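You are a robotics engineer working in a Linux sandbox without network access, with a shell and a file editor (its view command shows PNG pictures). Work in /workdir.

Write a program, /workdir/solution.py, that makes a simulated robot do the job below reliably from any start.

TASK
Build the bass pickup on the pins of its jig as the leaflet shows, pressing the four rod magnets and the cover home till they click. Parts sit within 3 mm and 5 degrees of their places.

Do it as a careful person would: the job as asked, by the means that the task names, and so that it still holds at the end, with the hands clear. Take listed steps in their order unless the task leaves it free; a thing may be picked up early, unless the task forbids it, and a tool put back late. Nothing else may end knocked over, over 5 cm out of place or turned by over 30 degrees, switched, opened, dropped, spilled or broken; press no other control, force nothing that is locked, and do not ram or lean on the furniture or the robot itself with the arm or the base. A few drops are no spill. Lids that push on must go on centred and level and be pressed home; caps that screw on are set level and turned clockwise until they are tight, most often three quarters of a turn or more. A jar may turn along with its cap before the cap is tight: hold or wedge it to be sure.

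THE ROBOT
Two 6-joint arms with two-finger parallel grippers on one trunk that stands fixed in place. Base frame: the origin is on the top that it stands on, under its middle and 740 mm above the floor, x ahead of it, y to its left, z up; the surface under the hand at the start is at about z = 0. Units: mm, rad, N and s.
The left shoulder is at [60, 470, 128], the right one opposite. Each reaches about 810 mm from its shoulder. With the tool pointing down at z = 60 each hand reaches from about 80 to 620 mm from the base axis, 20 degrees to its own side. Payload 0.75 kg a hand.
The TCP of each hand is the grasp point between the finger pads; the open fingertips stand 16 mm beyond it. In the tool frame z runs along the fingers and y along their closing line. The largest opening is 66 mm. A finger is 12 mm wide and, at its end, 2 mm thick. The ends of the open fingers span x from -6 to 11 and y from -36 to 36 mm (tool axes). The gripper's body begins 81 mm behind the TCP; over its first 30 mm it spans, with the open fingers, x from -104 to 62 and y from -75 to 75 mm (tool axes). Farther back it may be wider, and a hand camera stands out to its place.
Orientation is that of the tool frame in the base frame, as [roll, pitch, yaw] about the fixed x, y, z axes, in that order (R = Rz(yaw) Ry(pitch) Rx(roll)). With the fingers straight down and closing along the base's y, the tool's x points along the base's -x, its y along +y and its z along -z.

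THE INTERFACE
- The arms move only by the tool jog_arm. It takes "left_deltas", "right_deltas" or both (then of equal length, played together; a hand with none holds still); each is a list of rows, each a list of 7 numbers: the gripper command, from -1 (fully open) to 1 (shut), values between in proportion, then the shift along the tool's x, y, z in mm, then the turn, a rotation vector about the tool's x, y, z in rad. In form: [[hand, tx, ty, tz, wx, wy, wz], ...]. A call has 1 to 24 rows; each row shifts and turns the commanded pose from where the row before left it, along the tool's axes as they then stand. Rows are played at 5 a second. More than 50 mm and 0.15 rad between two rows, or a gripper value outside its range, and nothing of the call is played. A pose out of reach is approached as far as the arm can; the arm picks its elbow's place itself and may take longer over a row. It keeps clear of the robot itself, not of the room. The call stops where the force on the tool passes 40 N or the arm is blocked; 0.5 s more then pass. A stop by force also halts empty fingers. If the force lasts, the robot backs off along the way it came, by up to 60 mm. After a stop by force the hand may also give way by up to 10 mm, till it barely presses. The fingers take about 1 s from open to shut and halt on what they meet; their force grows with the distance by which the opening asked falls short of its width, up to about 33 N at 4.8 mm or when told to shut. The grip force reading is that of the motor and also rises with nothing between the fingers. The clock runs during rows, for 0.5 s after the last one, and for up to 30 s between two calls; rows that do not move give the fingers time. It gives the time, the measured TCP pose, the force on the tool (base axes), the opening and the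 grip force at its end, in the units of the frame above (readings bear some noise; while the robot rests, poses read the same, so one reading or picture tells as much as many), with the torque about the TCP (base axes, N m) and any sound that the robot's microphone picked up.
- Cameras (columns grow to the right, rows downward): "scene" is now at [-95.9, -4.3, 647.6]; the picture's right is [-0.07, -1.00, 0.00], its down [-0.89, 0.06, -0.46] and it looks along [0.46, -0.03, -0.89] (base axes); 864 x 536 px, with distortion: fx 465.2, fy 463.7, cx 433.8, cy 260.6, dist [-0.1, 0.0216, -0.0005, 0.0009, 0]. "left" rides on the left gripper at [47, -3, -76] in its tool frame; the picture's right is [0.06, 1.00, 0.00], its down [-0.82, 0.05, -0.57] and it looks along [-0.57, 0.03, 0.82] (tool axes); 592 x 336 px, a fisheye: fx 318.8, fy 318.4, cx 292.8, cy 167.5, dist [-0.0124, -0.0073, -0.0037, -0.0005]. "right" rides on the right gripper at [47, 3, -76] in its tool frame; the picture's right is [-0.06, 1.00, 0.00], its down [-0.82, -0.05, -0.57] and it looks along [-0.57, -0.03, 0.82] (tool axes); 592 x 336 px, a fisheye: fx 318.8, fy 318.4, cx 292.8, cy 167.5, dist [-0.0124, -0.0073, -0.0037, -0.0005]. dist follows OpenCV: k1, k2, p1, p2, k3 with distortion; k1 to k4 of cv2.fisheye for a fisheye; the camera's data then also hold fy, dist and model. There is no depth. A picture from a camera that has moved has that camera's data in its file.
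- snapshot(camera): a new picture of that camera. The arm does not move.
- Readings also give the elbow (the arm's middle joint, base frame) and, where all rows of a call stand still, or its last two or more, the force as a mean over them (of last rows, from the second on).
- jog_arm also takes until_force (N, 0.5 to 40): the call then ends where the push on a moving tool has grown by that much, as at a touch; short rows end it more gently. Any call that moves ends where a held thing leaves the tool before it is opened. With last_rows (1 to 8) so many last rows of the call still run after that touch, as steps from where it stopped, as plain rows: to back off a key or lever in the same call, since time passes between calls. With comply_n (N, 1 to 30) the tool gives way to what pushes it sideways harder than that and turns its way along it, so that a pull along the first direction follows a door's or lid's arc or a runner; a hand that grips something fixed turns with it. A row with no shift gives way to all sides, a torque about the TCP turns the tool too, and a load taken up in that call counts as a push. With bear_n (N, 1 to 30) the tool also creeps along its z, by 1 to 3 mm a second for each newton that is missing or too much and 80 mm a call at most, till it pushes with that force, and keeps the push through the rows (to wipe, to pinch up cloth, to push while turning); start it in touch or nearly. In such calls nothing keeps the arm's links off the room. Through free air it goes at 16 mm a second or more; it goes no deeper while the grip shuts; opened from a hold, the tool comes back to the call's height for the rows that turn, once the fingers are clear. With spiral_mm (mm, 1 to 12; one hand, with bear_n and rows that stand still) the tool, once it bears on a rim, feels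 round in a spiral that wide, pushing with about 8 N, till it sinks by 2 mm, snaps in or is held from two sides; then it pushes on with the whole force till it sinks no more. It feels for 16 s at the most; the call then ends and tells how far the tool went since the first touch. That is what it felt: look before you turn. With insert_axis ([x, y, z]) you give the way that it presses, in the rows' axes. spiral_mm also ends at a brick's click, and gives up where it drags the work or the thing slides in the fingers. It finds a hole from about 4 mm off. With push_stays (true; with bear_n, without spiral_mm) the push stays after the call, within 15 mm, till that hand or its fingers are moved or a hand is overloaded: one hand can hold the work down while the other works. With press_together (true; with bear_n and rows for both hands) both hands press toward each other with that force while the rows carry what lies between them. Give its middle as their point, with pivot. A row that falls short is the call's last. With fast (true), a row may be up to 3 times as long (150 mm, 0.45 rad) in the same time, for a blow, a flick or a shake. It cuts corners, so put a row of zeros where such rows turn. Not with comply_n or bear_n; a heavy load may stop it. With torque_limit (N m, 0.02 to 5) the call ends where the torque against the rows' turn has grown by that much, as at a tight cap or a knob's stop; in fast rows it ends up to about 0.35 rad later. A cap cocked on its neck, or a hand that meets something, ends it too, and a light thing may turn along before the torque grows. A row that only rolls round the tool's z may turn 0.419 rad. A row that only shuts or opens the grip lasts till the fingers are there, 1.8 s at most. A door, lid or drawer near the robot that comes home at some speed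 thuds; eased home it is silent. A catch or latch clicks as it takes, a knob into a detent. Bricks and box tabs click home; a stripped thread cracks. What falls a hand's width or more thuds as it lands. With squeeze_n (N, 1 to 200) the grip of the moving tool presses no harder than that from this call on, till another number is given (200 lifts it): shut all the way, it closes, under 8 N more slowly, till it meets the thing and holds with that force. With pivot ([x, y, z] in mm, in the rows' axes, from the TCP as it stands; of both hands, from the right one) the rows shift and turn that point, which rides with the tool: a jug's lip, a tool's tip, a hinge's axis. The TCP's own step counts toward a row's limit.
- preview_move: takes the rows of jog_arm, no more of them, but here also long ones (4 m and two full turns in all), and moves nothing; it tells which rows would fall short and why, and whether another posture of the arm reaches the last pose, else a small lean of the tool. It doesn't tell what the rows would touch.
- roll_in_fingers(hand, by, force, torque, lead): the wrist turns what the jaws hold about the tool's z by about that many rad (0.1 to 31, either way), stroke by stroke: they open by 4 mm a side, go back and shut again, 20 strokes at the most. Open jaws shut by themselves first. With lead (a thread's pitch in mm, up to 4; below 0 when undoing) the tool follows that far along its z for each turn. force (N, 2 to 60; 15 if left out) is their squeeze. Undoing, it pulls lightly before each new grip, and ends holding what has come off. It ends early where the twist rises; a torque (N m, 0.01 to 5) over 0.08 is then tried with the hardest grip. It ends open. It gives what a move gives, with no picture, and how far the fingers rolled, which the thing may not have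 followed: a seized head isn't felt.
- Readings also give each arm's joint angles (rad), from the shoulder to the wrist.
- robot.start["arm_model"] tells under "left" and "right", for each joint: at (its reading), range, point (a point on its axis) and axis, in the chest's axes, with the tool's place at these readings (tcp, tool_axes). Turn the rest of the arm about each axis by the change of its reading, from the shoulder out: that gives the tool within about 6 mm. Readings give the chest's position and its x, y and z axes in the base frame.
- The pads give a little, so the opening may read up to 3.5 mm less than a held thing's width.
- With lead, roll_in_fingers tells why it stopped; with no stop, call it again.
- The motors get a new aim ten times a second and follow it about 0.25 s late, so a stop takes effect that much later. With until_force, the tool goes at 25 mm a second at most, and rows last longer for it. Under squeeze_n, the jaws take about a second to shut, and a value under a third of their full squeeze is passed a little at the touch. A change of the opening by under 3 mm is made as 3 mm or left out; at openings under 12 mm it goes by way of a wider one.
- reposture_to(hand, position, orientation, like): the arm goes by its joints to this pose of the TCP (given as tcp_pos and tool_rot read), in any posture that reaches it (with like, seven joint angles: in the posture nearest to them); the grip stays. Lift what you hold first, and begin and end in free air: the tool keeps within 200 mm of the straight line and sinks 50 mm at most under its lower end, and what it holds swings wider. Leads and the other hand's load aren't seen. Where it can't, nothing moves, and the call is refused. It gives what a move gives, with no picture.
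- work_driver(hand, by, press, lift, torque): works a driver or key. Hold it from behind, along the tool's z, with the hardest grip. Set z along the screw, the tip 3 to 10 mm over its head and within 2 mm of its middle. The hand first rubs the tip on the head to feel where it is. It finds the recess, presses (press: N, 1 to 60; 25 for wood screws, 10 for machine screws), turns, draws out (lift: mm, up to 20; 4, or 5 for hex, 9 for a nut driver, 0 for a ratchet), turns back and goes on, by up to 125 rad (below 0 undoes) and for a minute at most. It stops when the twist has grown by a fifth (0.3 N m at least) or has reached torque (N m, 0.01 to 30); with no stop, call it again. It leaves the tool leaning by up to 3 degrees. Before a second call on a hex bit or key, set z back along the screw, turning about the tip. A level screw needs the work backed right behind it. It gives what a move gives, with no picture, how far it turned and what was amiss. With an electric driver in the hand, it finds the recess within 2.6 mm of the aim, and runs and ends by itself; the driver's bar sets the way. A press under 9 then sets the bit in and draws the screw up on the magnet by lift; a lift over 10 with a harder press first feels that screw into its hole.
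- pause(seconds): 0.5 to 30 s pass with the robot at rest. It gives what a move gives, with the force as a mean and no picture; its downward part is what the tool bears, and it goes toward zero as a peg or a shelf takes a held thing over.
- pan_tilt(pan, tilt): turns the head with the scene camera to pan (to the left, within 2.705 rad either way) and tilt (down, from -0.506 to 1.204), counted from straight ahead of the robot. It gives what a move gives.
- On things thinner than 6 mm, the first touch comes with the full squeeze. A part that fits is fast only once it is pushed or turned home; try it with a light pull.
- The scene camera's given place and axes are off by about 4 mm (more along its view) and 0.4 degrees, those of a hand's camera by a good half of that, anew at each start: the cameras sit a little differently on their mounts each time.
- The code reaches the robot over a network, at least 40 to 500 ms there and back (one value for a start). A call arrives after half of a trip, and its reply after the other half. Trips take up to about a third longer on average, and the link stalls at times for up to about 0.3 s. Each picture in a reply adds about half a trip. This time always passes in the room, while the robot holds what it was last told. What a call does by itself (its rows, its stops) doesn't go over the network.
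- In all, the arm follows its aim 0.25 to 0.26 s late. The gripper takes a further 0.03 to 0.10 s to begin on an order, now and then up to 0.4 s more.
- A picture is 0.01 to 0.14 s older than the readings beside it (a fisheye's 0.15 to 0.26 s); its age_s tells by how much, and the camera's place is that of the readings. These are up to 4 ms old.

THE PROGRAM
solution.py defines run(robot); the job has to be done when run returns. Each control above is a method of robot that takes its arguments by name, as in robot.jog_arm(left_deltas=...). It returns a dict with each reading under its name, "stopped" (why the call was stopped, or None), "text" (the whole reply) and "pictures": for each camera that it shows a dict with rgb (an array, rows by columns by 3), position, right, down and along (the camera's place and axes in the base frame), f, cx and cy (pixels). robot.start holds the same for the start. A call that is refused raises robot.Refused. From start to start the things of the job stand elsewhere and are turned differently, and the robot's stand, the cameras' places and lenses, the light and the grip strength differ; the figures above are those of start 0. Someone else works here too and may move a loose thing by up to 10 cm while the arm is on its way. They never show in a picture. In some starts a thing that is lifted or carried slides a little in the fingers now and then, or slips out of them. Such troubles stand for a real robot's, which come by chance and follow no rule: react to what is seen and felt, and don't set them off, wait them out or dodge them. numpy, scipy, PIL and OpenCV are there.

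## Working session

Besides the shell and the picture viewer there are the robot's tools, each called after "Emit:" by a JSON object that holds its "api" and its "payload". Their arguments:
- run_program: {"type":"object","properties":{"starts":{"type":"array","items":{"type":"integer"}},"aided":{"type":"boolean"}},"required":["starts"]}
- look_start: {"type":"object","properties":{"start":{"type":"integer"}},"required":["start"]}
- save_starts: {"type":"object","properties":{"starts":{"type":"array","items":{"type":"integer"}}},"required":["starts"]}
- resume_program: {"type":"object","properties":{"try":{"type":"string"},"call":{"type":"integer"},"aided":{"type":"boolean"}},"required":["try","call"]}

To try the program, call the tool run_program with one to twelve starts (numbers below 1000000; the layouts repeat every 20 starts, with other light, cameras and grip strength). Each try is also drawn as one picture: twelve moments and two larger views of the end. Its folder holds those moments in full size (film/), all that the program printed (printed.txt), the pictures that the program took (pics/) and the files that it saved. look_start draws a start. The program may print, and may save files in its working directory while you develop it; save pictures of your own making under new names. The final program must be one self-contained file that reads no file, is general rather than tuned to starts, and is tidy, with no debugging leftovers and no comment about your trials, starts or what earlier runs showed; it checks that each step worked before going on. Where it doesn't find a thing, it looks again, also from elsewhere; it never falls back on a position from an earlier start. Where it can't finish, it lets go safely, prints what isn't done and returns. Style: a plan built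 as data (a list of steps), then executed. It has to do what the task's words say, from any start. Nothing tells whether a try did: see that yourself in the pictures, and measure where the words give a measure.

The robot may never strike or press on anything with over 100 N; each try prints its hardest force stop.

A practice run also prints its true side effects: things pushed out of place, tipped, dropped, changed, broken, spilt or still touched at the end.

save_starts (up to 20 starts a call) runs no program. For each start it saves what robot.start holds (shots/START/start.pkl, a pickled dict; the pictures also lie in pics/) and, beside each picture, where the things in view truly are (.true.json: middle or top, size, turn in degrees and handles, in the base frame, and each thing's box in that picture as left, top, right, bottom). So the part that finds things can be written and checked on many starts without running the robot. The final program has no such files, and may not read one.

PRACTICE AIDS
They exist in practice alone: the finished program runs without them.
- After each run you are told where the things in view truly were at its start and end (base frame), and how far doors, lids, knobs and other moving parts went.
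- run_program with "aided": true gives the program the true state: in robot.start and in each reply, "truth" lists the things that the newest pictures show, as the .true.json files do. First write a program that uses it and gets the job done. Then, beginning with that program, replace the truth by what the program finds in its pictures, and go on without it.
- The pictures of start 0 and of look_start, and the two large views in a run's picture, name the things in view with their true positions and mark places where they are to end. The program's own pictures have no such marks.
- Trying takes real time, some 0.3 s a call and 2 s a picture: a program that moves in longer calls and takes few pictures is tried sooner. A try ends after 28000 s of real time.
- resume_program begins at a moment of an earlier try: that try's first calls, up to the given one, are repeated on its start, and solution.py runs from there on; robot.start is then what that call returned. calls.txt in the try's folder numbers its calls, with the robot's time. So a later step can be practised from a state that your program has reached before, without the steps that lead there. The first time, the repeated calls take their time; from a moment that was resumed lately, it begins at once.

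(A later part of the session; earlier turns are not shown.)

```bash
cd /workdir/dev; ls; wc -l p*.py devtail.py; cat p8_arm.py
```

```text
an1.py
an2.py
an3.py
an4.py
an5.py
armerr.py
armerr2.py
armerr3.py
cal.pkl
devtail.py
dv.py
e_common.py
e_ctl.py
e_joint.py
e_mag.py
e_plate.py
e_prev.py
e_prev2.py
e_scene.py
e_spi.py
e_stiff.py
e_views.py
ed.py
exp2.py
exp_common.py
fing.py
fits.pkl
geo.py
ins.py
kin0.py
lib.py
mk.sh
mm.py
mont.py
old
p10_grasp.py
p11_job.py
p1_geom.py
p2_shapes.py
p3_view.py
p4_parts.py
p5_chart.py
p6_survey.py
p7_bench.py
p8_arm.py
p9_eyes.py
plot.py
prev.pkl
scn.py
series.pkl
so.sh
t1.py
t10.py
t11.py
t12.py
t13.py
t14.py
t15.py
t16.py
t17.py
t18.py
t19.py
t2.py
t20.py
t21.py
t22.py
t23.py
t24.py
t25.py
t26.py
t27.py
t28.py
t29.py
t3.py
t30.py
t31.py
t32.py
t33.py
t34.py
t35.py
t36.py
t37.py
t38.py
t39.py
t4.py
t40.py
t5.py
t6.py
t7.py
t8.py
t9.py
t_col.py
t_find.py
t_sur.py
tr.sh
trk.py
trq.py
tru.py
zoom.py
  204 p10_grasp.py
  314 p11_job.py
  168 p1_geom.py
  118 p2_shapes.py
  148 p3_view.py
   67 p4_parts.py
   66 p5_chart.py
   80 p6_survey.py
  109 p7_bench.py
  312 p8_arm.py
  123 p9_eyes.py
   28 plot.py
   73 devtail.py
 1810 total


# ---------------------------------------------------------------- the arms

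DRAWS = np.random.default_rng(0).normal(size=(200, 1, 6))
DRAWS = (DRAWS * [[1], [-1]]).reshape(-1, 6)


class Trouble(Exception):
    """A step did not go as planned."""


def backed_off(tool, distance):
    return shifted(tool, distance * unit(0.4 * UP - tool[:3, 2]))


class Arm:
    """One arm. Goals are true poses; the command and the readings are in the motors' own reckoning."""

    PARKED = np.array([0.0, -0.55, 1.9, 0.0, 1.6, 0.0])
    ROW_SHIFT, ROW_TURN, ROWS = 35.0, 0.13, 24
    # A joint slides once its command leads it by more than its play, and creeps by a share of a smaller lead.
    PLAY = np.array([[-3, -24, -9, -2.7, -4.2, -2.8], [3, 14.5, 7, 2.7, 4.4, 2.8]]) / 1000
    CREEP = np.array([0.08, 0.025, 0.06, 0, 0, 0])
    LEAD_PER_TORQUE = np.array([7, 12, 7.7, 40, 16, 0]) / 1000
    LEAD_DOUBT = np.array([0.7, 1.4, 1.8, 1.2, 1.5, 1.0]) / 1000
    TORQUE_TRUST = {"shifted": np.array([0.3, 0.25, 0.25, 0.4, 0.4, 0]),
                    "turned": np.array([0.3, 0.5, 0.8, 0.6, 0.9, 0])}

    def __init__(self, robot, hand, bench):
        self.robot, self.hand, self.bench, self.survey = robot, hand, bench, bench.survey
        self.chain = self.survey.chains[hand]
        self.reply = robot.start
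        self.read = self.command = tool_reading(robot.start, hand)
        self.asked = WIDEST
        self.load, self.grasp = None, None
        self.parked = False

    @property
    def errors(self):
        return self.survey.joint_errors(self.hand)

    @property
    def pose(self):
        return self.chain.pose(self.chain.joints(self.read) + self.errors)

    @property
    def opening(self):
        return self.reply[self.hand + "_opening"]

    @property
    def force(self):
        return np.array(self.reply.get(self.hand + "_mean force", self.reply[self.hand + "_ft_force"]))

    def angles(self, pose):
        """The motors' angles for a true pose, or None if it is out of reach."""
        q = self.chain.joints(pose)
        return None if q is None or self.chain.slack(q - self.errors) < -0.12 else q - self.errors

    def as_read(self, pose):
        q = self.angles(pose)
        if q is None:
            raise Trouble(f"the {self.hand} hand cannot reach its goal")
        return self.chain.pose(q)

    def balls(self, q, opening, load=None):
        """Balls that cover the hand, its load and the forearm at the motors' angles."""
        pose, _, points = self.chain.links(q + self.errors)
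        rows = hand_balls(round(opening))
        if load:
            rows = np.r_[rows, np.insert(apply(load.pose, load.kind.shape.edges[::3, :3]), 3, 1.0, axis=1)]
        forearm = points[2] + np.outer(np.linspace(0.3, 1, 5), points[4] - points[2])
        return np.r_[np.c_[apply(pose, rows[:, :3]), rows[:, 3]], np.insert(forearm, 3, 50.0, axis=1)]

    def rows(self, poses):
        grip = float(np.clip(1 - 2 * self.asked / WIDEST, -1, 1))
        steps = [inverse(before) @ pose for before, pose in zip([self.command] + poses, poses)]
        return [[grip, *step[:3, 3].tolist(), *turn_vector(step[:3, :3]).tolist()] for step in steps]

    def trailing(self, poses):
        """Where the joints come to rest after the commands, each trailing its own by up to its play."""
        q = self.chain.joints(self.read)
        for pose in poses:
            aim = self.chain.joints(pose)
            q = aim - np.clip(aim - q, *self.PLAY)
        return q

    def note(self, reply):
        self.reply, self.read = reply, tool_reading(reply, self.hand)
        self.bench.snaps += str(reply.get("heard")).count("snap")
        self.bench.pops += str(reply.get("heard")).count("pop")
        if self.load and self.opening < self.grasp.span(self.load.kind) - 5:
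            self.load = None

    def reckon(self, before, expected, turned):
        """Mends the estimate of the command by how the joints went and by the torques that they read."""
        q, aim = self.chain.joints(self.read), self.chain.joints(self.command)
        rates = self.chain.jacobian(q, apply(self.read, [0, 0, -self.chain.hand]))
        torques = -rates.T @ np.r_[self.force / 1000, self.reply[self.hand + "_wrist_torque"]]
        lead = aim - (expected if turned else q)
        lead += self.TORQUE_TRUST["turned" if turned else "shifted"] * (torques * self.LEAD_PER_TORQUE - lead)
        if not turned:
            lead += np.where(np.abs(q - before) > 0.003, np.sign(q - before), 0)
        self.command = self.chain.pose(q + np.clip(lead, *self.PLAY))

    def play(self, poses, free=True, **options):
        """Commands the poses in turn; tells why the arm stopped short, if it did."""
        self.parked = False
        for first in range(0, len(poses), self.ROWS):
            part = poses[first:first + self.ROWS]
            rows, before, expected = self.rows(part), self.chain.joints(self.read), self.trailing(part)
            try:
                self.note(self.robot.jog_arm(**{self.hand + "_deltas": rows}, **options))
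            except self.robot.Refused as refusal:
                raise Trouble(f"the {self.hand} arm refused a move: {refusal}")
            self.command = part[-1]
            reason = self.reply["stopped"] or next((key for key in self.reply if "out of reach" in key), None)
            if reason:
                self.command = self.read
                return reason
            if free:
                self.reckon(before, expected, np.abs(rows)[:, 4:].max() > 1e-6)
        return None

    def leading(self, goal, poses=()):
        """The command that takes the joints to a pose as read, after the given commands."""
        q, before = self.chain.joints(goal), self.trailing([self.command, *poses])
        return self.chain.pose(q + np.clip(self.PLAY[1] * (q - before) / 0.003, *self.PLAY))

    def best_shift(self, wanted, weights):
        """The shift of the command that best brings about a small step of the tool, given the joints' play."""
        q = self.chain.joints(self.read)
        rates = self.chain.jacobian(q, self.read[:3, 3])
        joint_rates = np.linalg.inv(rates)[:, :3]
        shifts = np.linalg.inv(joint_rates[:3])
        leads = self.chain.joints(self.command) - q + DRAWS[:10] * self.LEAD_DOUBT
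        best = joint_rates[:3] @ wanted[:3]
        for scatter in (0.015, 0.006, 0.002, 0.0007):
            trials = np.r_[best + scatter * DRAWS[:, :3] * [0.4, 1, 1], [best]]
            lead = leads + (trials @ (joint_rates @ shifts).T)[:, None]
            moves = lead - (1 - self.CREEP) * np.clip(lead, *self.PLAY)
            cost = (((moves @ rates.T - wanted) @ weights.T) ** 2).sum(axis=2).mean(axis=1)
            best = trials[(cost + ((trials * 8) ** 2).sum(axis=1)).argmin()]
        return shifts @ best

    def line(self, end, pace=1.0, start=None):
        """Poses from the start, or else the command, straight to the end."""
        start = self.command if start is None else start
        step = offset(end, start)
        count = int(max(norm(step[:3]) / self.ROW_SHIFT, norm(step[3:]) / self.ROW_TURN) / pace) + 1
        return [nudged(start, step * (i + 1) / count) for i in range(count)]

    def sweep(self, waypoints):
        """Joint angles along straight legs through the waypoints, one for each row."""
        path = []
        for start, end in zip(waypoints, waypoints[1:]):
            poses = [self.chain.pose(q) for q in np.linspace(start, end, 9)]
            steps = np.array([offset(after, before) for before, after in zip(poses, poses[1:])])
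            count = 8 * max(np.linalg.norm(steps[:, :3], axis=1).max() / self.ROW_SHIFT,
                            np.linalg.norm(steps[:, 3:], axis=1).max() / self.ROW_TURN)
            path += list(np.linspace(start, end, int(count) + 2)[1:])
        return path

    def allows(self, poses):
        """Whether the robot itself would go through the poses."""
        some = poses[::-1][::-(-len(poses) // self.ROWS)][::-1]
        try:
            reply = self.robot.preview_move(**{self.hand + "_deltas": self.rows(some)})
        except self.robot.Refused:
            return False
        return not any("fall short" in key for key in reply)

    def routes(self, start, end):
        """Waypoints between two postures, the shorter ways first."""
        def raised(q, by):
            return q + [0, -by, 0, 0, by, 0] if q[4] + by < 2 else q + [0, -by, 0, 0, 0, 0]
        yield [start, end]
        for by in (0.08, 0.2, 0.4):
            yield [start, raised(start, by), raised(end, by), end]
        for waist, shoulder, elbow in ((0.6, 0.0, 1.6), (0.5, -0.4, 1.8), (0.3, -0.6, 2.0)):
            for by in (0.1, 0.35):
                turns = [np.array([waist, shoulder, elbow, 0, 1.5, q[5]]) for q in (start, end)]
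                yield [start, raised(start, by), *turns, raised(end, by), end]

    def way_to(self, end, margin=14.0):
        """Poses through free air to the motors' angles, closer together where there is little room; or None."""
        start = self.chain.joints(self.command)
        obstacles = self.bench.obstacles()
        opening = max(self.opening, self.asked)
        ends = [obstacles.room(self.balls(q, opening, self.load)) for q in (start, end)]
        refusals = 0
        for waypoints in self.routes(start, end):
            path = self.sweep(waypoints)
            near = np.linalg.norm(np.array(path)[:, None] - [start, end], axis=2)
            needs = np.minimum((ends + 25 * near - 2).min(axis=1), margin)
            rooms = np.array([obstacles.room(self.balls(q, opening, self.load)) for q in path])
            if refusals < 4 and (rooms > needs).all() and all(self.chain.slack(q) > -0.13 for q in path):
                poses = [self.chain.pose(q) for before, after, room in zip([start] + path, path, rooms)
                         for q in np.linspace(before, after, 2 if room > 28 else 4)[1:]]
                if self.allows(poses):
                    return poses
                refusals += 1
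        return None

    def follow(self, poses):
        reason = self.play(poses + poses[-1:]) if poses else "there is no free way"
        if reason:
            raise Trouble(f"the {self.hand} arm did not arrive: {reason}")

    def travel(self, pose):
        self.follow(self.way_to(self.chain.joints(self.as_read(pose))))
        self.go(pose)

    def park(self):
        if not self.parked:
            self.follow(self.way_to(self.PARKED))
            self.parked = True

    def grip(self, opening, rest=5, **options):
        self.asked = opening
        self.play([self.command] * rest, **options)

    def go(self, goal, pace=1.0):
        """Straight to a pose nearby, to within a few millimetres."""
        poses = []
        for pose in self.line(self.as_read(goal), pace, self.read):
            poses += self.line(self.leading(pose, poses), 1.1, poses[-1] if poses else None)
        self.follow(poses)

    def steer(self, goal, way=-UP, shift=0.5, depth=0.8, rounds=12):
        """Closes in on the goal along the way by pure shifts; tells whether it got there."""
        goal = self.as_read(goal)
        weights = np.diag([1, 1, 1, 15, 15, 15.0])
        weights[:3, :3] -= 0.55 * np.outer(way, way)
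        for _ in range(rounds):
            error = offset(goal, self.read)
            along = error[:3] @ way
            aside = norm(error[:3] - along * way)
            if aside < shift and -2 * depth < along < depth:
                return True
            error[:3] -= way * min(max(along, 0), max(0.4 * along - 0.6, 0) + max(aside - shift, 0))
            self.follow(self.line(shifted(self.command, self.best_shift(error, weights))))
        return False

    def look(self):
        """A picture from the hand, with the motors' angles and the camera's true pose."""
        view = View(self.robot.snapshot(camera=self.hand)["pictures"][self.hand])
        view.angles = self.chain.joints(self.read)
        view.pose = self.survey.camera(self.hand, view.angles)
        return view

    def blockers(self):
        """What the fingers and their load hide, in the camera's axes."""
        solids = finger_solids(self.opening) + (self.load.solids() if self.load else [])
        return moved_solids(solids, inverse(self.survey.mount(self.hand)))

    def bearing(self):
        """By how many N the upward force exceeds what the joints' friction alone could show."""
        rates = self.chain.jacobian(self.chain.joints(self.read), apply(self.read, [0, 0, -self.chain.hand]))
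        sinking = np.linalg.solve(rates[:3, :3], -1000 * UP)
        return self.force[2] - (self.PLAY[:, :3] / self.LEAD_PER_TORQUE[:3] * sinking).max(axis=0).sum()

    def touch(self, goal, gate=2.0, aim=0.45, beyond=3.0, push=2.0):
        """Sinks onto the goal, passing the gate's height only within the aim; tells whether anything bore the tool."""
        goal, level = self.as_read(goal), np.inf
        for count in range(60):
            error = offset(goal, self.read)
            height, aside = -error[2], norm(error[:2])
            if self.bearing() > push:
                return True
            if height < -beyond:
                break
            level = min(level, height + 0.5) - 0.7
            if height > gate + 1:
                level = gate + 0.4 * (height - gate - 1)
            elif height > gate - 1 and aside > aim * (1 + count / 25):
                level = gate
            error[2:] = max(level - height, -8), 0, 0, 0
            self.follow([shifted(self.command, self.best_shift(error, np.diag([1, 1, 0.6, 10, 10, 10])))] * 2)
        return False

    def feel_in(self, width, push):
        """Bears down and feels round in a spiral till the load sinks in, then pushes it as far as it goes."""
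        self.play([self.command] * 2, False, spiral_mm=width, bear_n=push, insert_axis=(-self.pose[2, :3]).tolist())
        self.command = self.read

    def push(self, force):
        """Bears straight down with so many N, and eases off again."""
        self.play([self.command] * 16, False, bear_n=force, insert_axis=(-self.pose[2, :3]).tolist())
        self.command = self.read

    def rise(self, height):
        """Straight up by short steps, so as to draw the load out of its guides."""
        start = self.pose
        for level in np.arange(3, height + 3, 3):
            self.steer(shifted(start, level * UP), UP, 0.8, 1.0, 3)

    def take(self, load, grasp):
        self.load, self.grasp = load, grasp

    def let_go(self):
        """Stops pressing, opens the fingers a little and draws them back."""
        self.play([self.read] * 2)
        self.load = None
        self.grip(min(self.opening + 11, WIDEST), 6)
        self.back_off(12, 0.3)
        self.asked = WIDEST if self.opening > 30 else self.asked
        self.back_off(33, 0.5)

    def back_off(self, distance, pace):
        ways = backed_off(self.pose, distance), shifted(self.pose, distance * UP)
        self.go(max(ways, key=lambda pose: min(self.chain.slack(self.angles(pose)), 0)), pace)
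```

```bash
cd /workdir/dev; cat p11_job.py
```

```text
# ---------------------------------------------------------------- the job

class Step(namedtuple("Step", "name kind along height entry caught push clicks")):
    """A part, its seat on the jig, the heights over that where its guides meet and hold it, and the push it takes."""

    @property
    def seat(self):
        return flat(self.along, 0, self.height, 0)


PLAN = [
    Step("long plate onto the pins", LONG_PLATE, 0.0, BAR_TOP, 8.0, 5.0, 6, False),
    *[Step(f"magnet {number} pressed into the long plate", MAGNET, hole, BAR_TOP + MAGNET_LENGTH / 2, 2.0, 1.2, 9, True)
      for number, hole in enumerate(reversed(HOLES), 1)],
    Step("coil round the magnets", COIL, 0.0, BAR_TOP + 2, 17.0, 13.0, 5, False),
    Step("short plate onto the magnets", SHORT_PLATE, 0.0, BAR_TOP + 13, 6.0, 4.3, 6, False),
    Step("cover pressed on", COVER, 0.0, BAR_TOP + 2, 13.0, 8.0, 28, True),
]


Offer = namedtuple("Offer", "arm goal snaps pops")


class Builder:
    """Carries out the steps of a plan."""

    ATTEMPTS = 12

    def __init__(self, robot):
        self.survey = Survey(robot.start)
        self.bench = Bench(self.survey)
        self.eyes = Eyes(robot, self.bench)
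        self.arms = [Arm(robot, hand, self.bench) for hand in HANDS]
        self.planner = Planner(self.arms, self.bench)
        self.offer = None
        self.pops_mended = 0

    def wanted(self, steps):
        kinds = [LEAFLET, BOARD, RACK] + sorted((step.kind for step in steps), key=PARTS.index)
        return {kind: kinds.count(kind) for kind in kinds}

    def prepare(self, steps):
        """Finds the jig and the things, and learns how far off each hand's readings are."""
        for arm in self.arms:
            arm.park()
        self.eyes.find_jig()
        self.eyes.look_over(self.wanted(steps))
        for arm in self.arms:
            self.calibrate(arm)
            arm.park()

    def lookouts(self, arm, room):
        """The motors' angles for views of the jig from all sides, with so much room round the hand."""
        obstacles = self.bench.obstacles()
        for heading, lean in product(range(0, 360, 30), (-35, -15, 0, 20, 42)):
            rotation = tool_axes(heading * DEG, lean * DEG)
            for distance in (86, 106, 126):
                q = arm.angles(frame(self.survey.jig[:3, 3] + 25 * UP - rotation @ [-15, 0, distance], rotation))
                if arm.chain.slack(q) > 0.1 and obstacles.room(arm.balls(q, WIDEST)) > room:
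                    yield (heading, lean), q
                    break

    def calibrate(self, arm):
        """Looks at the jig from where the most is to be learnt, till four looks have fitted."""
        used, good = set(), 0
        for count in range(10):
            here = arm.chain.joints(arm.command)

            def worth(lookout):
                (_, lean), q = lookout
                gain = np.linalg.slogdet(self.survey.doubt(self.survey.expect(arm.hand, q)[1]))[1]
                return (gain if good else -abs(lean) * DEG) - 0.15 * np.abs(q - here).max()
            for name, q in sorted(self.lookouts(arm, 24 if good else 32), key=worth, reverse=True):
                way = name not in used and arm.way_to(q)
                used.add(name)
                if way:
                    arm.follow(way + way[-1:])
                    good += self.eyes.sight_jig(arm, max(0.72 - 0.06 * (count - good), 0.5))
                    break
            if good == 4:
                return
        raise Trouble(f"the {arm.hand} hand does not make out the jig")

    def choose(self, step):
        """The cheapest move toward a step that the robot agrees to, and the way to its start."""
        things = self.bench.all(step.kind)
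        if not things:
            raise Trouble(f"no {step.kind.name} is to be seen")
        ways = {}
        for move in islice(self.planner.moves(things, step.seat), 60):
            arm, tool, end = move.grasp.arm, move.grasp.tool(move.thing), self.planner.destination(move)
            if move.grasp not in ways:
                reached = [arm.as_read(pose) for pose in (backed_off(tool, HOVER), shifted(tool, 3 * UP))]
                ways[move.grasp] = arm.allows(reached) and arm.way_to(arm.chain.joints(reached[0]))
            if ways[move.grasp] and arm.allows([arm.as_read(shifted(end, lift * UP)) for lift in (HOVER, 3)]):
                return move, ways[move.grasp]
        raise Trouble(f"neither hand can get at the {step.kind.name}")

    def spot(self, arm, thing):
        """Looks at a thing from the hand, and raises Trouble if it is no longer there."""
        view = arm.look()
        if not self.eyes.sight(arm, thing, view, self.bench.solids(thing)):
            self.eyes.misses.append(thing.place)
            self.bench.things.remove(thing)
            raise Trouble(f"the {thing.kind.name} is not where it was")
        return view

    def fetch(self, move, way):
        """Takes the thing and lifts it."""
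        thing, grasp, arm = move.thing, move.grasp, move.grasp.arm
        arm.follow(way)
        view = self.spot(arm, thing)
        for other in self.bench.things:
            if other is not thing and other.kind is not LEAFLET and other.gap(thing.place) < thing.kind.length / 2 + 15:
                self.eyes.sight(arm, other, view, self.bench.solids(other))
        cost, grasp = self.planner.fitted(grasp, thing, self.bench.obstacles(thing), not isinstance(move.goal, Thing))
        if cost == np.inf:
            raise Trouble(f"the fingers have no room at the {thing.kind.name}")
        span = grasp.span(thing.kind)
        arm.asked = span + grasp.gap
        arm.go(backed_off(grasp.tool(thing), 22))
        self.spot(arm, thing)
        tool = grasp.tool(thing)
        if bite_of(thing) == 0:
            arm.touch(tool, gate=12 if grasp.gap < 14 else 4, aim=0.6 if grasp.gap < 14 else 1.0, beyond=4)
        else:
            arm.steer(tool, unit(tool[:3, 3] - backed_off(tool, 1)[:3, 3]), 0.7, 0.5, 7)
        self.spot(arm, thing)
        miss = offset(arm.pose, grasp.tool(thing))
        if miss[2] > 4 or norm(miss[:2]) > 4:
            raise Trouble(f"the fingers did not get round the {thing.kind.name}")
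        arm.grip(0, 8)
        if not span - 4 < arm.opening < span + 1.5:
            raise Trouble(f"the fingers did not close on the {thing.kind.name}")
        self.bench.things.remove(thing)
        hold = inverse(arm.pose) @ thing.pose
        hold = hold if grasp.endwise else squared(thing.kind, hold)
        arm.take(Thing(thing.kind, hold, spread_of(1.5, [0.5, 2, 0.5])), grasp)
        arm.go(shifted(arm.pose, 50 * UP), 0.5)
        return grasp

    def lay_down(self, arm, tool):
        """Sets the load on the mat with the tool at about the given pose."""
        arm.travel(shifted(tool, HOVER * UP))
        arm.go(shifted(tool, 14 * UP))
        arm.touch(tool, gate=0, aim=3, beyond=8)
        arm.let_go()

    def aim(self, arm, work, goal):
        """Looks at the load and the jig; gives the tool's pose that has the load at its goal on the jig."""
        view = arm.look()
        self.eyes.sight_load(arm, view)
        self.eyes.sight(arm, work, view)
        return work.pose @ goal @ inverse(upright_hold(arm.load.kind, arm.load.pose))

    def seat(self, step, arm, goal):
        """Brings the load into its seat, and raises Trouble if it will not go in."""
        work = self.bench.work()
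        self.eyes.sight_load(arm, arm.look())
        tool = work.pose @ goal @ inverse(upright_hold(step.kind, arm.load.pose))
        arm.travel(shifted(tool, (step.entry + 32) * UP))
        self.offer = Offer(arm, goal, self.bench.snaps, self.bench.pops)
        for attempt in range(4):
            tool = self.aim(arm, work, goal)
            arm.go(shifted(tool, (step.entry + 16) * UP))
            arm.go(shifted(tool, (step.entry + 8) * UP))
            if self.insert(step, arm, work, goal, 2 + 0.5 * attempt):
                return
            arm.rise(tool[2, 3] + step.entry + 4 - arm.pose[2, 3])
        raise Trouble(f"the {step.kind.name} does not go into its seat")

    def has_clicked(self):
        return self.bench.snaps > self.offer.snaps

    def insert(self, step, arm, work, goal, width):
        """One go at the seat from just over it: by sight, then by feel; tells whether the load is home."""
        arm.touch(self.aim(arm, work, goal), gate=step.entry + 2.5)
        felt, pushes = False, 0
        while not (step.clicks and self.has_clicked()):
            miss = offset(arm.pose, self.aim(arm, work, goal))
            highest = miss[2] + norm(miss[3:5]) * step.kind.length / 2
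            if not step.clicks and highest < (3.5 if pushes else 2.5) and norm(miss[:2]) < 2.5:
                break
            stuck = miss[2] > step.caught + 1.5 * felt
            if pushes == 3 or stuck and felt or norm(miss[:2]) > 3 or miss[2] > step.entry + 4:
                return False
            if stuck:
                arm.feel_in(width, step.push)
                felt = True
            else:
                arm.push(min(step.push + 3 * pushes, 30))
                pushes += 1
        return True

    def sight_offer(self, step):
        """The pose of the part in its seat as seen from where the hand is or from elsewhere, or None."""
        arm, goal = self.offer.arm, self.offer.goal
        pose = None if arm.parked else self.eyes.sight_seated(arm, step.kind, goal)
        if pose is None:
            lookouts = [q for (_, lean), q in self.lookouts(arm, 20) if lean >= 0]
            for q in sorted(lookouts, key=lambda q: norm(q - arm.chain.joints(arm.command)))[2:12:3]:
                way = pose is None and arm.way_to(q)
                if way:
                    arm.asked = WIDEST
                    arm.follow(way + way[-1:])
                    pose = self.eyes.sight_seated(arm, step.kind, goal)
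        return pose

    def check(self, step):
        """Tells whether the part that was brought to the seat is home in it, and records it if so."""
        pose = self.sight_offer(step)
        if pose is None and step.clicks and self.has_clicked() and self.bench.pops == self.offer.pops:
            pose = self.offer.goal
        if pose is not None:
            self.bench.built.append(Thing(step.kind, pose))
            if step.clicks and not self.has_clicked():
                self.pops_mended -= 1
        self.offer = None
        return pose is not None

    def press(self, point, force):
        """Presses with shut fingertips on a point that is given in the jig's axes."""
        jig = self.survey.jig
        for _, arm, tool in self.planner.pressings(apply(jig, point), yaw_of(jig) + np.pi / 2 * np.array([1, 3]))[:6]:
            way = arm.way_to(arm.angles(shifted(tool, HOVER * UP)))
            if way:
                break
        else:
            raise Trouble("no hand can press on the work")
        arm.follow(way)
        work = self.bench.work()
        self.eyes.sight(arm, work, arm.look())
        tool = work.pose @ inverse(jig) @ tool
        arm.grip(0, 7)
        arm.go(shifted(tool, 12 * UP))
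        arm.touch(tool, gate=4, aim=0.8)
        arm.push(force)
        arm.go(shifted(arm.pose, HOVER * UP), 0.5)

    def mend(self):
        """Presses on the parts that click, till all that have come loose are heard to go home."""
        pops, snaps = self.bench.pops, self.bench.snaps
        for step, part in reversed(list(zip(PLAN, self.bench.built))):
            if step.clicks and self.bench.snaps - snaps < pops - self.pops_mended:
                self.press(part.place + (MAGNET_LENGTH / 2 if part.kind is MAGNET else part.kind.height) * UP,
                           min(step.push + 3, 30))
                self.clear_hands()
        self.pops_mended = pops

    def attempt(self, steps):
        """Moves one thing toward the first of the steps; tells whether that step is done."""
        step = steps[0]
        if self.offer:
            return self.check(step)
        self.eyes.look_over(self.wanted(steps), step.kind)
        move, way = self.choose(step)
        grasp = self.fetch(move, way)
        if isinstance(move.goal, Thing):
            self.lay_down(grasp.arm, grasp.toward(move.goal).tool(move.goal))
            self.bench.things.append(move.goal)
            return False
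        self.seat(step, grasp.arm, move.goal)
        grasp.arm.let_go()
        return self.check(step)

    def clear_hands(self):
        """Lays down what the hands still hold, and parks them."""
        for arm in self.arms:
            if not arm.parked:
                if arm.load:
                    arm.rise(15)
                    arm.go(shifted(arm.pose, 30 * UP), 0.5)
                    self.lay_down(arm, self.planner.refuge(arm))
                    self.offer = None
                elif arm.pose[2, 3] < 75:
                    arm.let_go()
                arm.asked = WIDEST
                arm.park()

    def carry_out(self, steps):
        """Does the first of the steps, and raises Trouble if it cannot."""
        done, trouble = False, None
        for _ in range(self.ATTEMPTS):
            try:
                self.clear_hands()
                self.mend()
                if done and self.bench.pops == self.pops_mended:
                    return
                done = done or self.attempt(steps)
            except Trouble as error:
                trouble = error
                print(f"{steps[0].name}: {error}")
        raise Trouble(f"gave up after {self.ATTEMPTS} attempts ({trouble})")

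    def give_up(self):
        """Leaves the hands empty and clear, or at least open where they are."""
        try:
            self.clear_hands()
        except Trouble as error:
            print(f"the hands are not clear: {error}")


def run(robot):
    builder, steps = Builder(robot), list(PLAN)
    try:
        builder.prepare(steps)
        while steps:
            builder.carry_out(steps)
            print("done:", steps.pop(0).name)
    except Trouble as error:
        print(f"stopped: {error}; not done: {', '.join(step.name for step in steps)}")
        builder.give_up()
```

```bash
cd /workdir/dev; cat p10_grasp.py p9_eyes.py
```

```text
# ---------------------------------------------------------------- grasps

HOVER = 45.0


def heading_of(thing):
    axis = thing.pose[:3, 2 if thing.kind is MAGNET else 0]
    return np.arctan2(axis[1], axis[0])


def tips_at(point, heading, lean):
    """The tool's pose that has the lowest part of the fingertips at a point."""
    rotation = tool_axes(heading, lean)
    corners = np.array([[x, 0, FINGERTIP] for x in TIP_CORNERS]) @ rotation.T
    share = 0.5 + 0.5 * np.clip(lean / (25 * DEG), -1, 1)
    tip = share * corners[0] + (1 - share) * corners[1]
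    return frame(point - np.r_[tip[:2], corners[:, 2].min()], rotation)


class Grasp(namedtuple("Grasp", "arm heading lean roll along gap endwise")):
    """A way to take a thing: the tool's heading, lean and roll, how far from the middle, and the jaws' spare room."""

    def span(self, kind):
        return kind.length if self.endwise else kind.width

    def tool(self, thing):
        heading = self.heading + wrap(heading_of(thing) + self.endwise * np.pi / 2 - self.heading, np.pi)
        ahead, bite = about_z(heading)[:, 0], bite_of(thing)
        if self.roll:
            bite = min(bite, 1.5) + ((self.span(thing.kind) + self.gap) / 2 + 2) * abs(np.sin(self.roll))
        point = thing.place + self.along * ahead + (bite - thing.kind.lying[2, 3]) * UP
        return frame(point, turn(self.roll * ahead)) @ tips_at(np.zeros(3), heading, self.lean)

    def toward(self, thing):
        """The same hold on the thing as it lies elsewhere."""
        return self._replace(heading=heading_of(thing) + self.endwise * np.pi / 2, gap=8 if self.roll else 14)

    def cost(self, thing, obstacles):
        tool = self.tool(thing)
        poses = [shifted(tool, 3 * UP), backed_off(tool, HOVER)]
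        return strain(self.arm, poses, self.span(thing.kind) + self.gap, obstacles, -1.5) + (14 - self.gap) / 20


def bite_of(thing):
    """How far over the thing's foot the fingertips are to be."""
    on_ribs = thing.place[2] - thing.kind.lying[2, 3] > thing.floor + 5
    return thing.kind.bite if on_ribs else max(thing.kind.bite, 0.0)


def squared(kind, hold):
    """A thing's pose in the tool's axes once the jaws have centred it and turned it in line."""
    axis = hold[:3, 2 if kind is MAGNET else 0]
    return frame(hold[:3, 3] * [1, 0, 1], turn(np.cross(axis, unit(axis * [1, 0, 1]))) @ hold[:3, :3])


def upright_hold(kind, hold):
    """A held thing's pose in the tool's axes, turned so that its top is up and its x toward the heading."""
    if kind is MAGNET:
        top = hold[:3, 2] * np.sign(hold[:3, 2] @ [1, 0, -1])
        ahead = unit(np.cross([0, 1, 0], top))
    else:
        top, ahead = hold[:3, 2], hold[:3, 0] * -np.sign(hold[0, 0])
    return frame(hold[:3, 3], np.array([ahead, np.cross(top, ahead), top]).T)


def strain(arm, poses, opening, obstacles, least_room=0.0):
    """What it costs the arm to take the poses; infinite where it cannot."""
    cost = 0.0
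    for pose in poses:
        q = arm.angles(pose)
        if arm.chain.slack(q) < 0.04:
            return np.inf
        room = obstacles.room(arm.balls(q, opening))
        if room < least_room:
            return np.inf
        cramp = max(0, 1 - room / 2) ** 2 + max(0, q[2] - 2.4)
        cost = max(cost, 0.08 / (arm.chain.slack(q) + 0.02) + abs(q[3]) / 4 + cramp)
    return cost


Move = namedtuple("Move", "cost thing grasp goal")


def cheapest(options):
    """The possible options, each with its cost in first place, in the order of their costs."""
    return sorted((option for option in options if option[0] < np.inf), key=lambda option: option[0])


class Planner:
    """Chooses who takes which thing, how, and whether it first has to be laid down somewhere handier."""

    FLAT_LEANS = (0, 10, -10, 20, -20, 30, -30, 40, -40, 50, -50)
    MAGNET_LEANS = (-40, -45, -35, -50)

    def __init__(self, arms, bench):
        self.arms, self.bench = arms, bench

    def fitted(self, grasp, thing, obstacles, to_seat):
        """The cost and the grasp with the opening and the place along the thing that suit its neighbours best."""
        best = np.inf, grasp
        shifts = (0,) if to_seat and thing.kind is MAGNET else (0, -4, 4)
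        for shift, gap in product(shifts, (8, 4) if grasp.roll else (14, 8, 4)):
            option = grasp._replace(along=grasp.along + shift, gap=gap)
            if abs(option.along) <= max(4, (thing.kind.length - thing.kind.width) / 2):
                cost = option.cost(thing, obstacles) + abs(shift) / 20
                best = min(best, (cost, option), key=lambda entry: entry[0])
                if grasp.arm.angles(option.tool(thing)) is None or cost < 1:
                    break
        return best

    def grasps(self, thing, to_seat):
        """The grasps that suit a thing where it lies, each with its cost."""
        quarters, leans, rolls, alongs = (0, 2), self.FLAT_LEANS, (0,), (0,)
        if to_seat and thing.kind is MAGNET:
            leans, alongs = self.MAGNET_LEANS, (-4,)
        elif not to_seat:
            rolls = (0, -12, 12) if thing.kind.height > 4 else rolls
            quarters, alongs = (range(4), alongs) if thing.kind is MAGNET else (quarters, (0, -20, 20))
        obstacles = self.bench.obstacles(thing)
        for arm, quarter, lean, roll, along in product(self.arms, quarters, leans, rolls, alongs):
            grasp = Grasp(arm, heading_of(thing) + quarter * np.pi / 2, lean * DEG, roll * DEG, along, 14, quarter % 2)
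            cost, grasp = self.fitted(grasp, thing, obstacles, to_seat)
            if cost < np.inf and not (roll and grasp.endwise):
                cost += abs(lean - leans[0]) * DEG + abs(roll) / 15 + abs(along - alongs[0]) / 20
                yield cost + 0.5 * grasp.endwise, grasp

    def seating(self, thing, grasp, seat):
        """The cheapest turn of the seat for a grasp, as cost and pose on the jig."""
        hold = upright_hold(thing.kind, inverse(grasp.tool(thing)) @ thing.pose)
        obstacles = self.bench.obstacles(thing)
        options = []
        for yaw in np.arange(0, 360, 15 if thing.kind is MAGNET else 180) * DEG:
            goal = seat @ flat(0, 0, 0, yaw)
            tool = self.bench.survey.jig @ goal @ inverse(hold)
            poses = [shifted(tool, UP), shifted(tool, HOVER * UP), backed_off(tool, HOVER)]
            cost = strain(grasp.arm, poses, thing.kind.width + (0 if thing.kind is MAGNET else 6), obstacles)
            options.append((cost + 0.4 * abs(np.sin(yaw)), goal))
        return min(options, key=lambda option: option[0])

    def direct_moves(self, things, seat, seatings):
        """The ways to bring one of the things straight to the seat, the cheapest first."""
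        moves = []
        for thing in things:
            for cost, grasp in self.grasps(thing, True):
                key = grasp.arm, grasp.lean
                if key not in seatings:
                    seatings[key] = self.seating(thing, grasp, seat)
                moves.append(Move(cost + seatings[key][0], thing, grasp, seatings[key][1]))
        return cheapest(moves)

    def free_spots(self, thing):
        """Places on the mat with room for the thing and the hand, the roomiest first."""
        grid = np.array(list(product(range(200, 441, 30), range(-300, 301, 30), [6.0])))
        room = Obstacles(self.bench.solids(thing) + self.bench.robot_solids).gaps(grid) - thing.kind.length / 2
        merit = np.minimum(room, 50) - 0.1 * np.linalg.norm(grid - self.bench.survey.jig[:3, 3], axis=1)
        return [grid[i, :2] for i in np.argsort(-merit) if room[i] > 12]

    def layings(self, thing):
        """The thing as it might lie at free spots, for each heading of the hand."""
        return [Thing(thing.kind, flat(*spot, 0, heading) @ thing.kind.lying)
                for spot in self.free_spots(thing)[:24:2] for heading in np.arange(0, 360, 30) * DEG]

    def staging_moves(self, things, seat):
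        """The ways to lay one of the things down where it can be taken to the seat, the cheapest first."""
        moves, seatings = [], {}
        for thing in things:
            onward = {laid: self.direct_moves([laid], seat, seatings) for laid in self.layings(thing)}
            obstacles = self.bench.obstacles(thing)
            for cost, grasp in cheapest(self.grasps(thing, False))[:14]:
                options = [Move(cost + grasp.toward(laid).cost(laid, obstacles) + 2 * ways[0].cost, thing, grasp, laid)
                           for laid, ways in onward.items() if ways]
                moves += cheapest(options)[:2]
        return cheapest(moves)

    def moves(self, things, seat):
        """The easy direct moves, then those by way of a handier place, then the other direct ones."""
        direct = self.direct_moves(things, seat, {})
        yield from [move for move in direct if move.cost < 2.2]
        yield from self.staging_moves(things, seat)
        yield from [move for move in direct if move.cost >= 2.2]

    def destination(self, move):
        """The tool's pose at the end of a move."""
        if isinstance(move.goal, Thing):
            return move.grasp.toward(move.goal).tool(move.goal)
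        hold = upright_hold(move.thing.kind, inverse(move.grasp.tool(move.thing)) @ move.thing.pose)
        return self.bench.survey.jig @ move.goal @ inverse(hold)

    def refuge(self, arm):
        """A pose of the tool that lays its load on the mat as it was taken up."""
        obstacles = self.bench.obstacles()
        laid = min(self.layings(arm.load), key=lambda laid: arm.grasp.toward(laid).cost(laid, obstacles))
        return arm.grasp.toward(laid).tool(laid)

    def pressings(self, point, headings):
        """Arms with poses that put their shut fingertips on a point of the work, the easiest first."""
        obstacles, options = self.bench.obstacles(), []
        for arm, heading, lean in product(self.arms, headings, (0, 15, -15, 30)):
            tool = tips_at(point, heading, lean * DEG)
            cost = strain(arm, [shifted(tool, 5 * UP), shifted(tool, HOVER * UP)], 0, obstacles)
            options.append((cost + abs(lean) * DEG, arm, tool))
        return cheapest(options)


# ---------------------------------------------------------------- looking

class Eyes:
    """Keeps the bench's record in step with what the cameras show."""

    HEAD_TURNS = [(0.0, 1.05), (-0.5, 1.0), (0.5, 1.0)]

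    def __init__(self, robot, bench):
        self.robot, self.bench, self.survey = robot, bench, bench.survey
        self.head = None
        self.misses = []

    def scene_chart(self, head):
        """A chart of the scene camera's picture, brought in line with the survey."""
        if head != self.head:
            self.robot.pan_tilt(pan=head[0], tilt=head[1])
            self.head = head
        self.robot.pause(seconds=0.5)
        view = View(self.robot.snapshot(camera="scene")["pictures"]["scene"])
        view.pose = shifted(view.pose, (self.survey.jig - self.survey.first_jig)[:3, 3] * [1, 1, 0])
        return Chart(view, [(0, self.bench.far_edge), (-600, 600)])

    def find_jig(self):
        for head in self.HEAD_TURNS:
            chart = self.scene_chart(head)
            for merit, pose in chart.find(JIG)[:1]:
                if merit > 0.3:
                    self.bench.far_edge = chart.far_edge()
                    self.survey.first_jig = flat(*pose[:2, 3], 0, yaw_of(pose) % np.pi)
                    return
        raise Trouble("the jig is not to be seen")

    def levels(self, kind):
        """The heights that a thing may lie at, each with the floor beside it, the usual one first."""
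        others = [(height, height) for height in (0, BOARD.height, JIG.height, BAR_TOP + 1)]
        return [(RIB_TOP, BOARD.height)] + others if kind in (LONG_PLATE, SHORT_PLATE) else others

    def seek(self, chart, kind, count):
        """Adds to the record the things of a kind that the chart shows, till it has so many."""
        found = []
        for rank, (base, floor) in enumerate(self.levels(kind) if kind in PARTS else [(0, 0)]):
            if len(self.bench.all(kind)) + sum(merit > 0.6 for merit, _ in found) >= count:
                break
            for merit, pose in chart.find(kind, base, count + 4):
                thing = Thing(kind, pose, floor=floor)
                merit -= 0.1 * bool(rank) + 0.1 * sum(norm((pose[:3, 3] - miss)[:2]) < 12 for miss in self.misses)
                if kind not in PARTS or self.is_plausible(thing):
                    found.append((merit, thing))
        for merit, thing in sorted(found, key=lambda entry: -entry[0]):
            same = self.bench.all(kind)
            if merit > 0.35 and len(same) < count and all(norm(thing.place - other.place) > 13 for other in same):
                self.bench.things.append(thing)

    def is_plausible(self, thing):
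        """Whether something carries the thing, and nothing else takes its place."""
        under, inside = self.bench.obstacles().gaps(
            [(*thing.place[:2], thing.floor - 2), thing.place + [0, 0, 4 * (thing.kind is not MAGNET)]])
        screws = apply(self.survey.jig, [(x, y, JIG.height) for x, y in SCREWS])
        return (thing.floor == 0 or under < 1) and inside > 0 and np.linalg.norm(screws - thing.place, axis=1).min() > 11

    def look_over(self, wanted, needed=None):
        """Finds the wanted numbers of things afresh, and turns the head too if the needed kind is lacking."""
        before, self.bench.things = self.bench.things, []
        for head in self.HEAD_TURNS:
            chart = self.scene_chart(head)
            for kind, count in wanted.items():
                self.seek(chart, kind, count)
            if needed is None or self.bench.all(needed):
                break
        self.bench.things += [thing for thing in before if thing.kind not in PARTS and not self.bench.all(thing.kind)]

    def sight_jig(self, arm, least):
        """Adds a sighting of the jig to the survey, if its match is good enough."""
        view = arm.look()
        prior, rates = self.survey.expect(arm.hand, view.angles)
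        spread = self.survey.doubt(rates)
        fit = view.locate(self.bench.work().shape, prior, spread, arm.blockers(), 4, 3)
        if fit.match > least:
            self.survey.add(arm.hand, view.angles, fit, prior, spread)
        return fit.match > least

    def sight(self, arm, thing, view, others=()):
        """Mends a thing's pose by a picture from the hand; tells whether the thing is there."""
        axes = in_axes(view.pose[:3, :3])
        spread = axes @ (thing.spread + JITTER) @ axes.T
        blockers = arm.blockers() + moved_solids(others, inverse(view.pose))
        fit = view.locate(thing.shape, inverse(view.pose) @ thing.pose, spread, blockers, 3, 2)
        if fit.match < (0.27 if thing.kind is MAGNET else 0.42):
            return False
        thing.pose = view.pose @ fit.pose
        thing.spread = axes.T @ np.linalg.inv(np.linalg.inv(spread) + fit.information) @ axes
        return True

    def sight_load(self, arm, view):
        """Mends the pose of what the hand holds, which may have slid; raises Trouble if it is not there."""
        if not arm.load:
            raise Trouble("the part has slipped out of the fingers")
        load, mount = arm.load, self.survey.mount(arm.hand)
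        axes = in_axes(mount[:3, :3])
        fingers = moved_solids(finger_solids(load.kind.width + 2), inverse(mount)) if load.kind is not MAGNET else []
        still, slid = (view.locate(load.shape, inverse(mount) @ load.pose, axes @ spread @ axes.T, fingers, 3, 2)
                       for spread in (load.spread, spread_of([5, 1, 5], [0.5, 10, 0.5])))
        fit = slid if slid.match > still.match + 0.07 else still
        if max(still.match, slid.match) < 0.25:
            raise Trouble(f"the {load.kind.name} is not seen in the hand")
        if fit.match > 0.38:
            load.pose, load.spread = mount @ fit.pose, spread_of(0.4, [0.4, 1.0, 0.4])

    def sight_seated(self, arm, kind, goal):
        """The pose on the jig of a part that is seen in its seat, or None."""
        view, work = arm.look(), self.bench.work()
        part = Thing(kind, work.pose @ goal)
        if not self.sight(arm, work, view, part.solids()):
            return None
        part = Thing(kind, work.pose @ goal, spread_of([1.5, 1.5, 1.0], 2))
        if not self.sight(arm, part, view, work.solids() if kind is MAGNET else ()):
            return None
        miss = offset(inverse(work.pose) @ part.pose, goal)
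        if norm(miss[:2]) > 2.5 or abs(miss[2]) > 1.6 or norm(miss[3:5]) > 4 * DEG:
            return None
        return nudged(goal, miss * [1, 1, 0, 0, 0, 1]) if kind is COIL else goal
```

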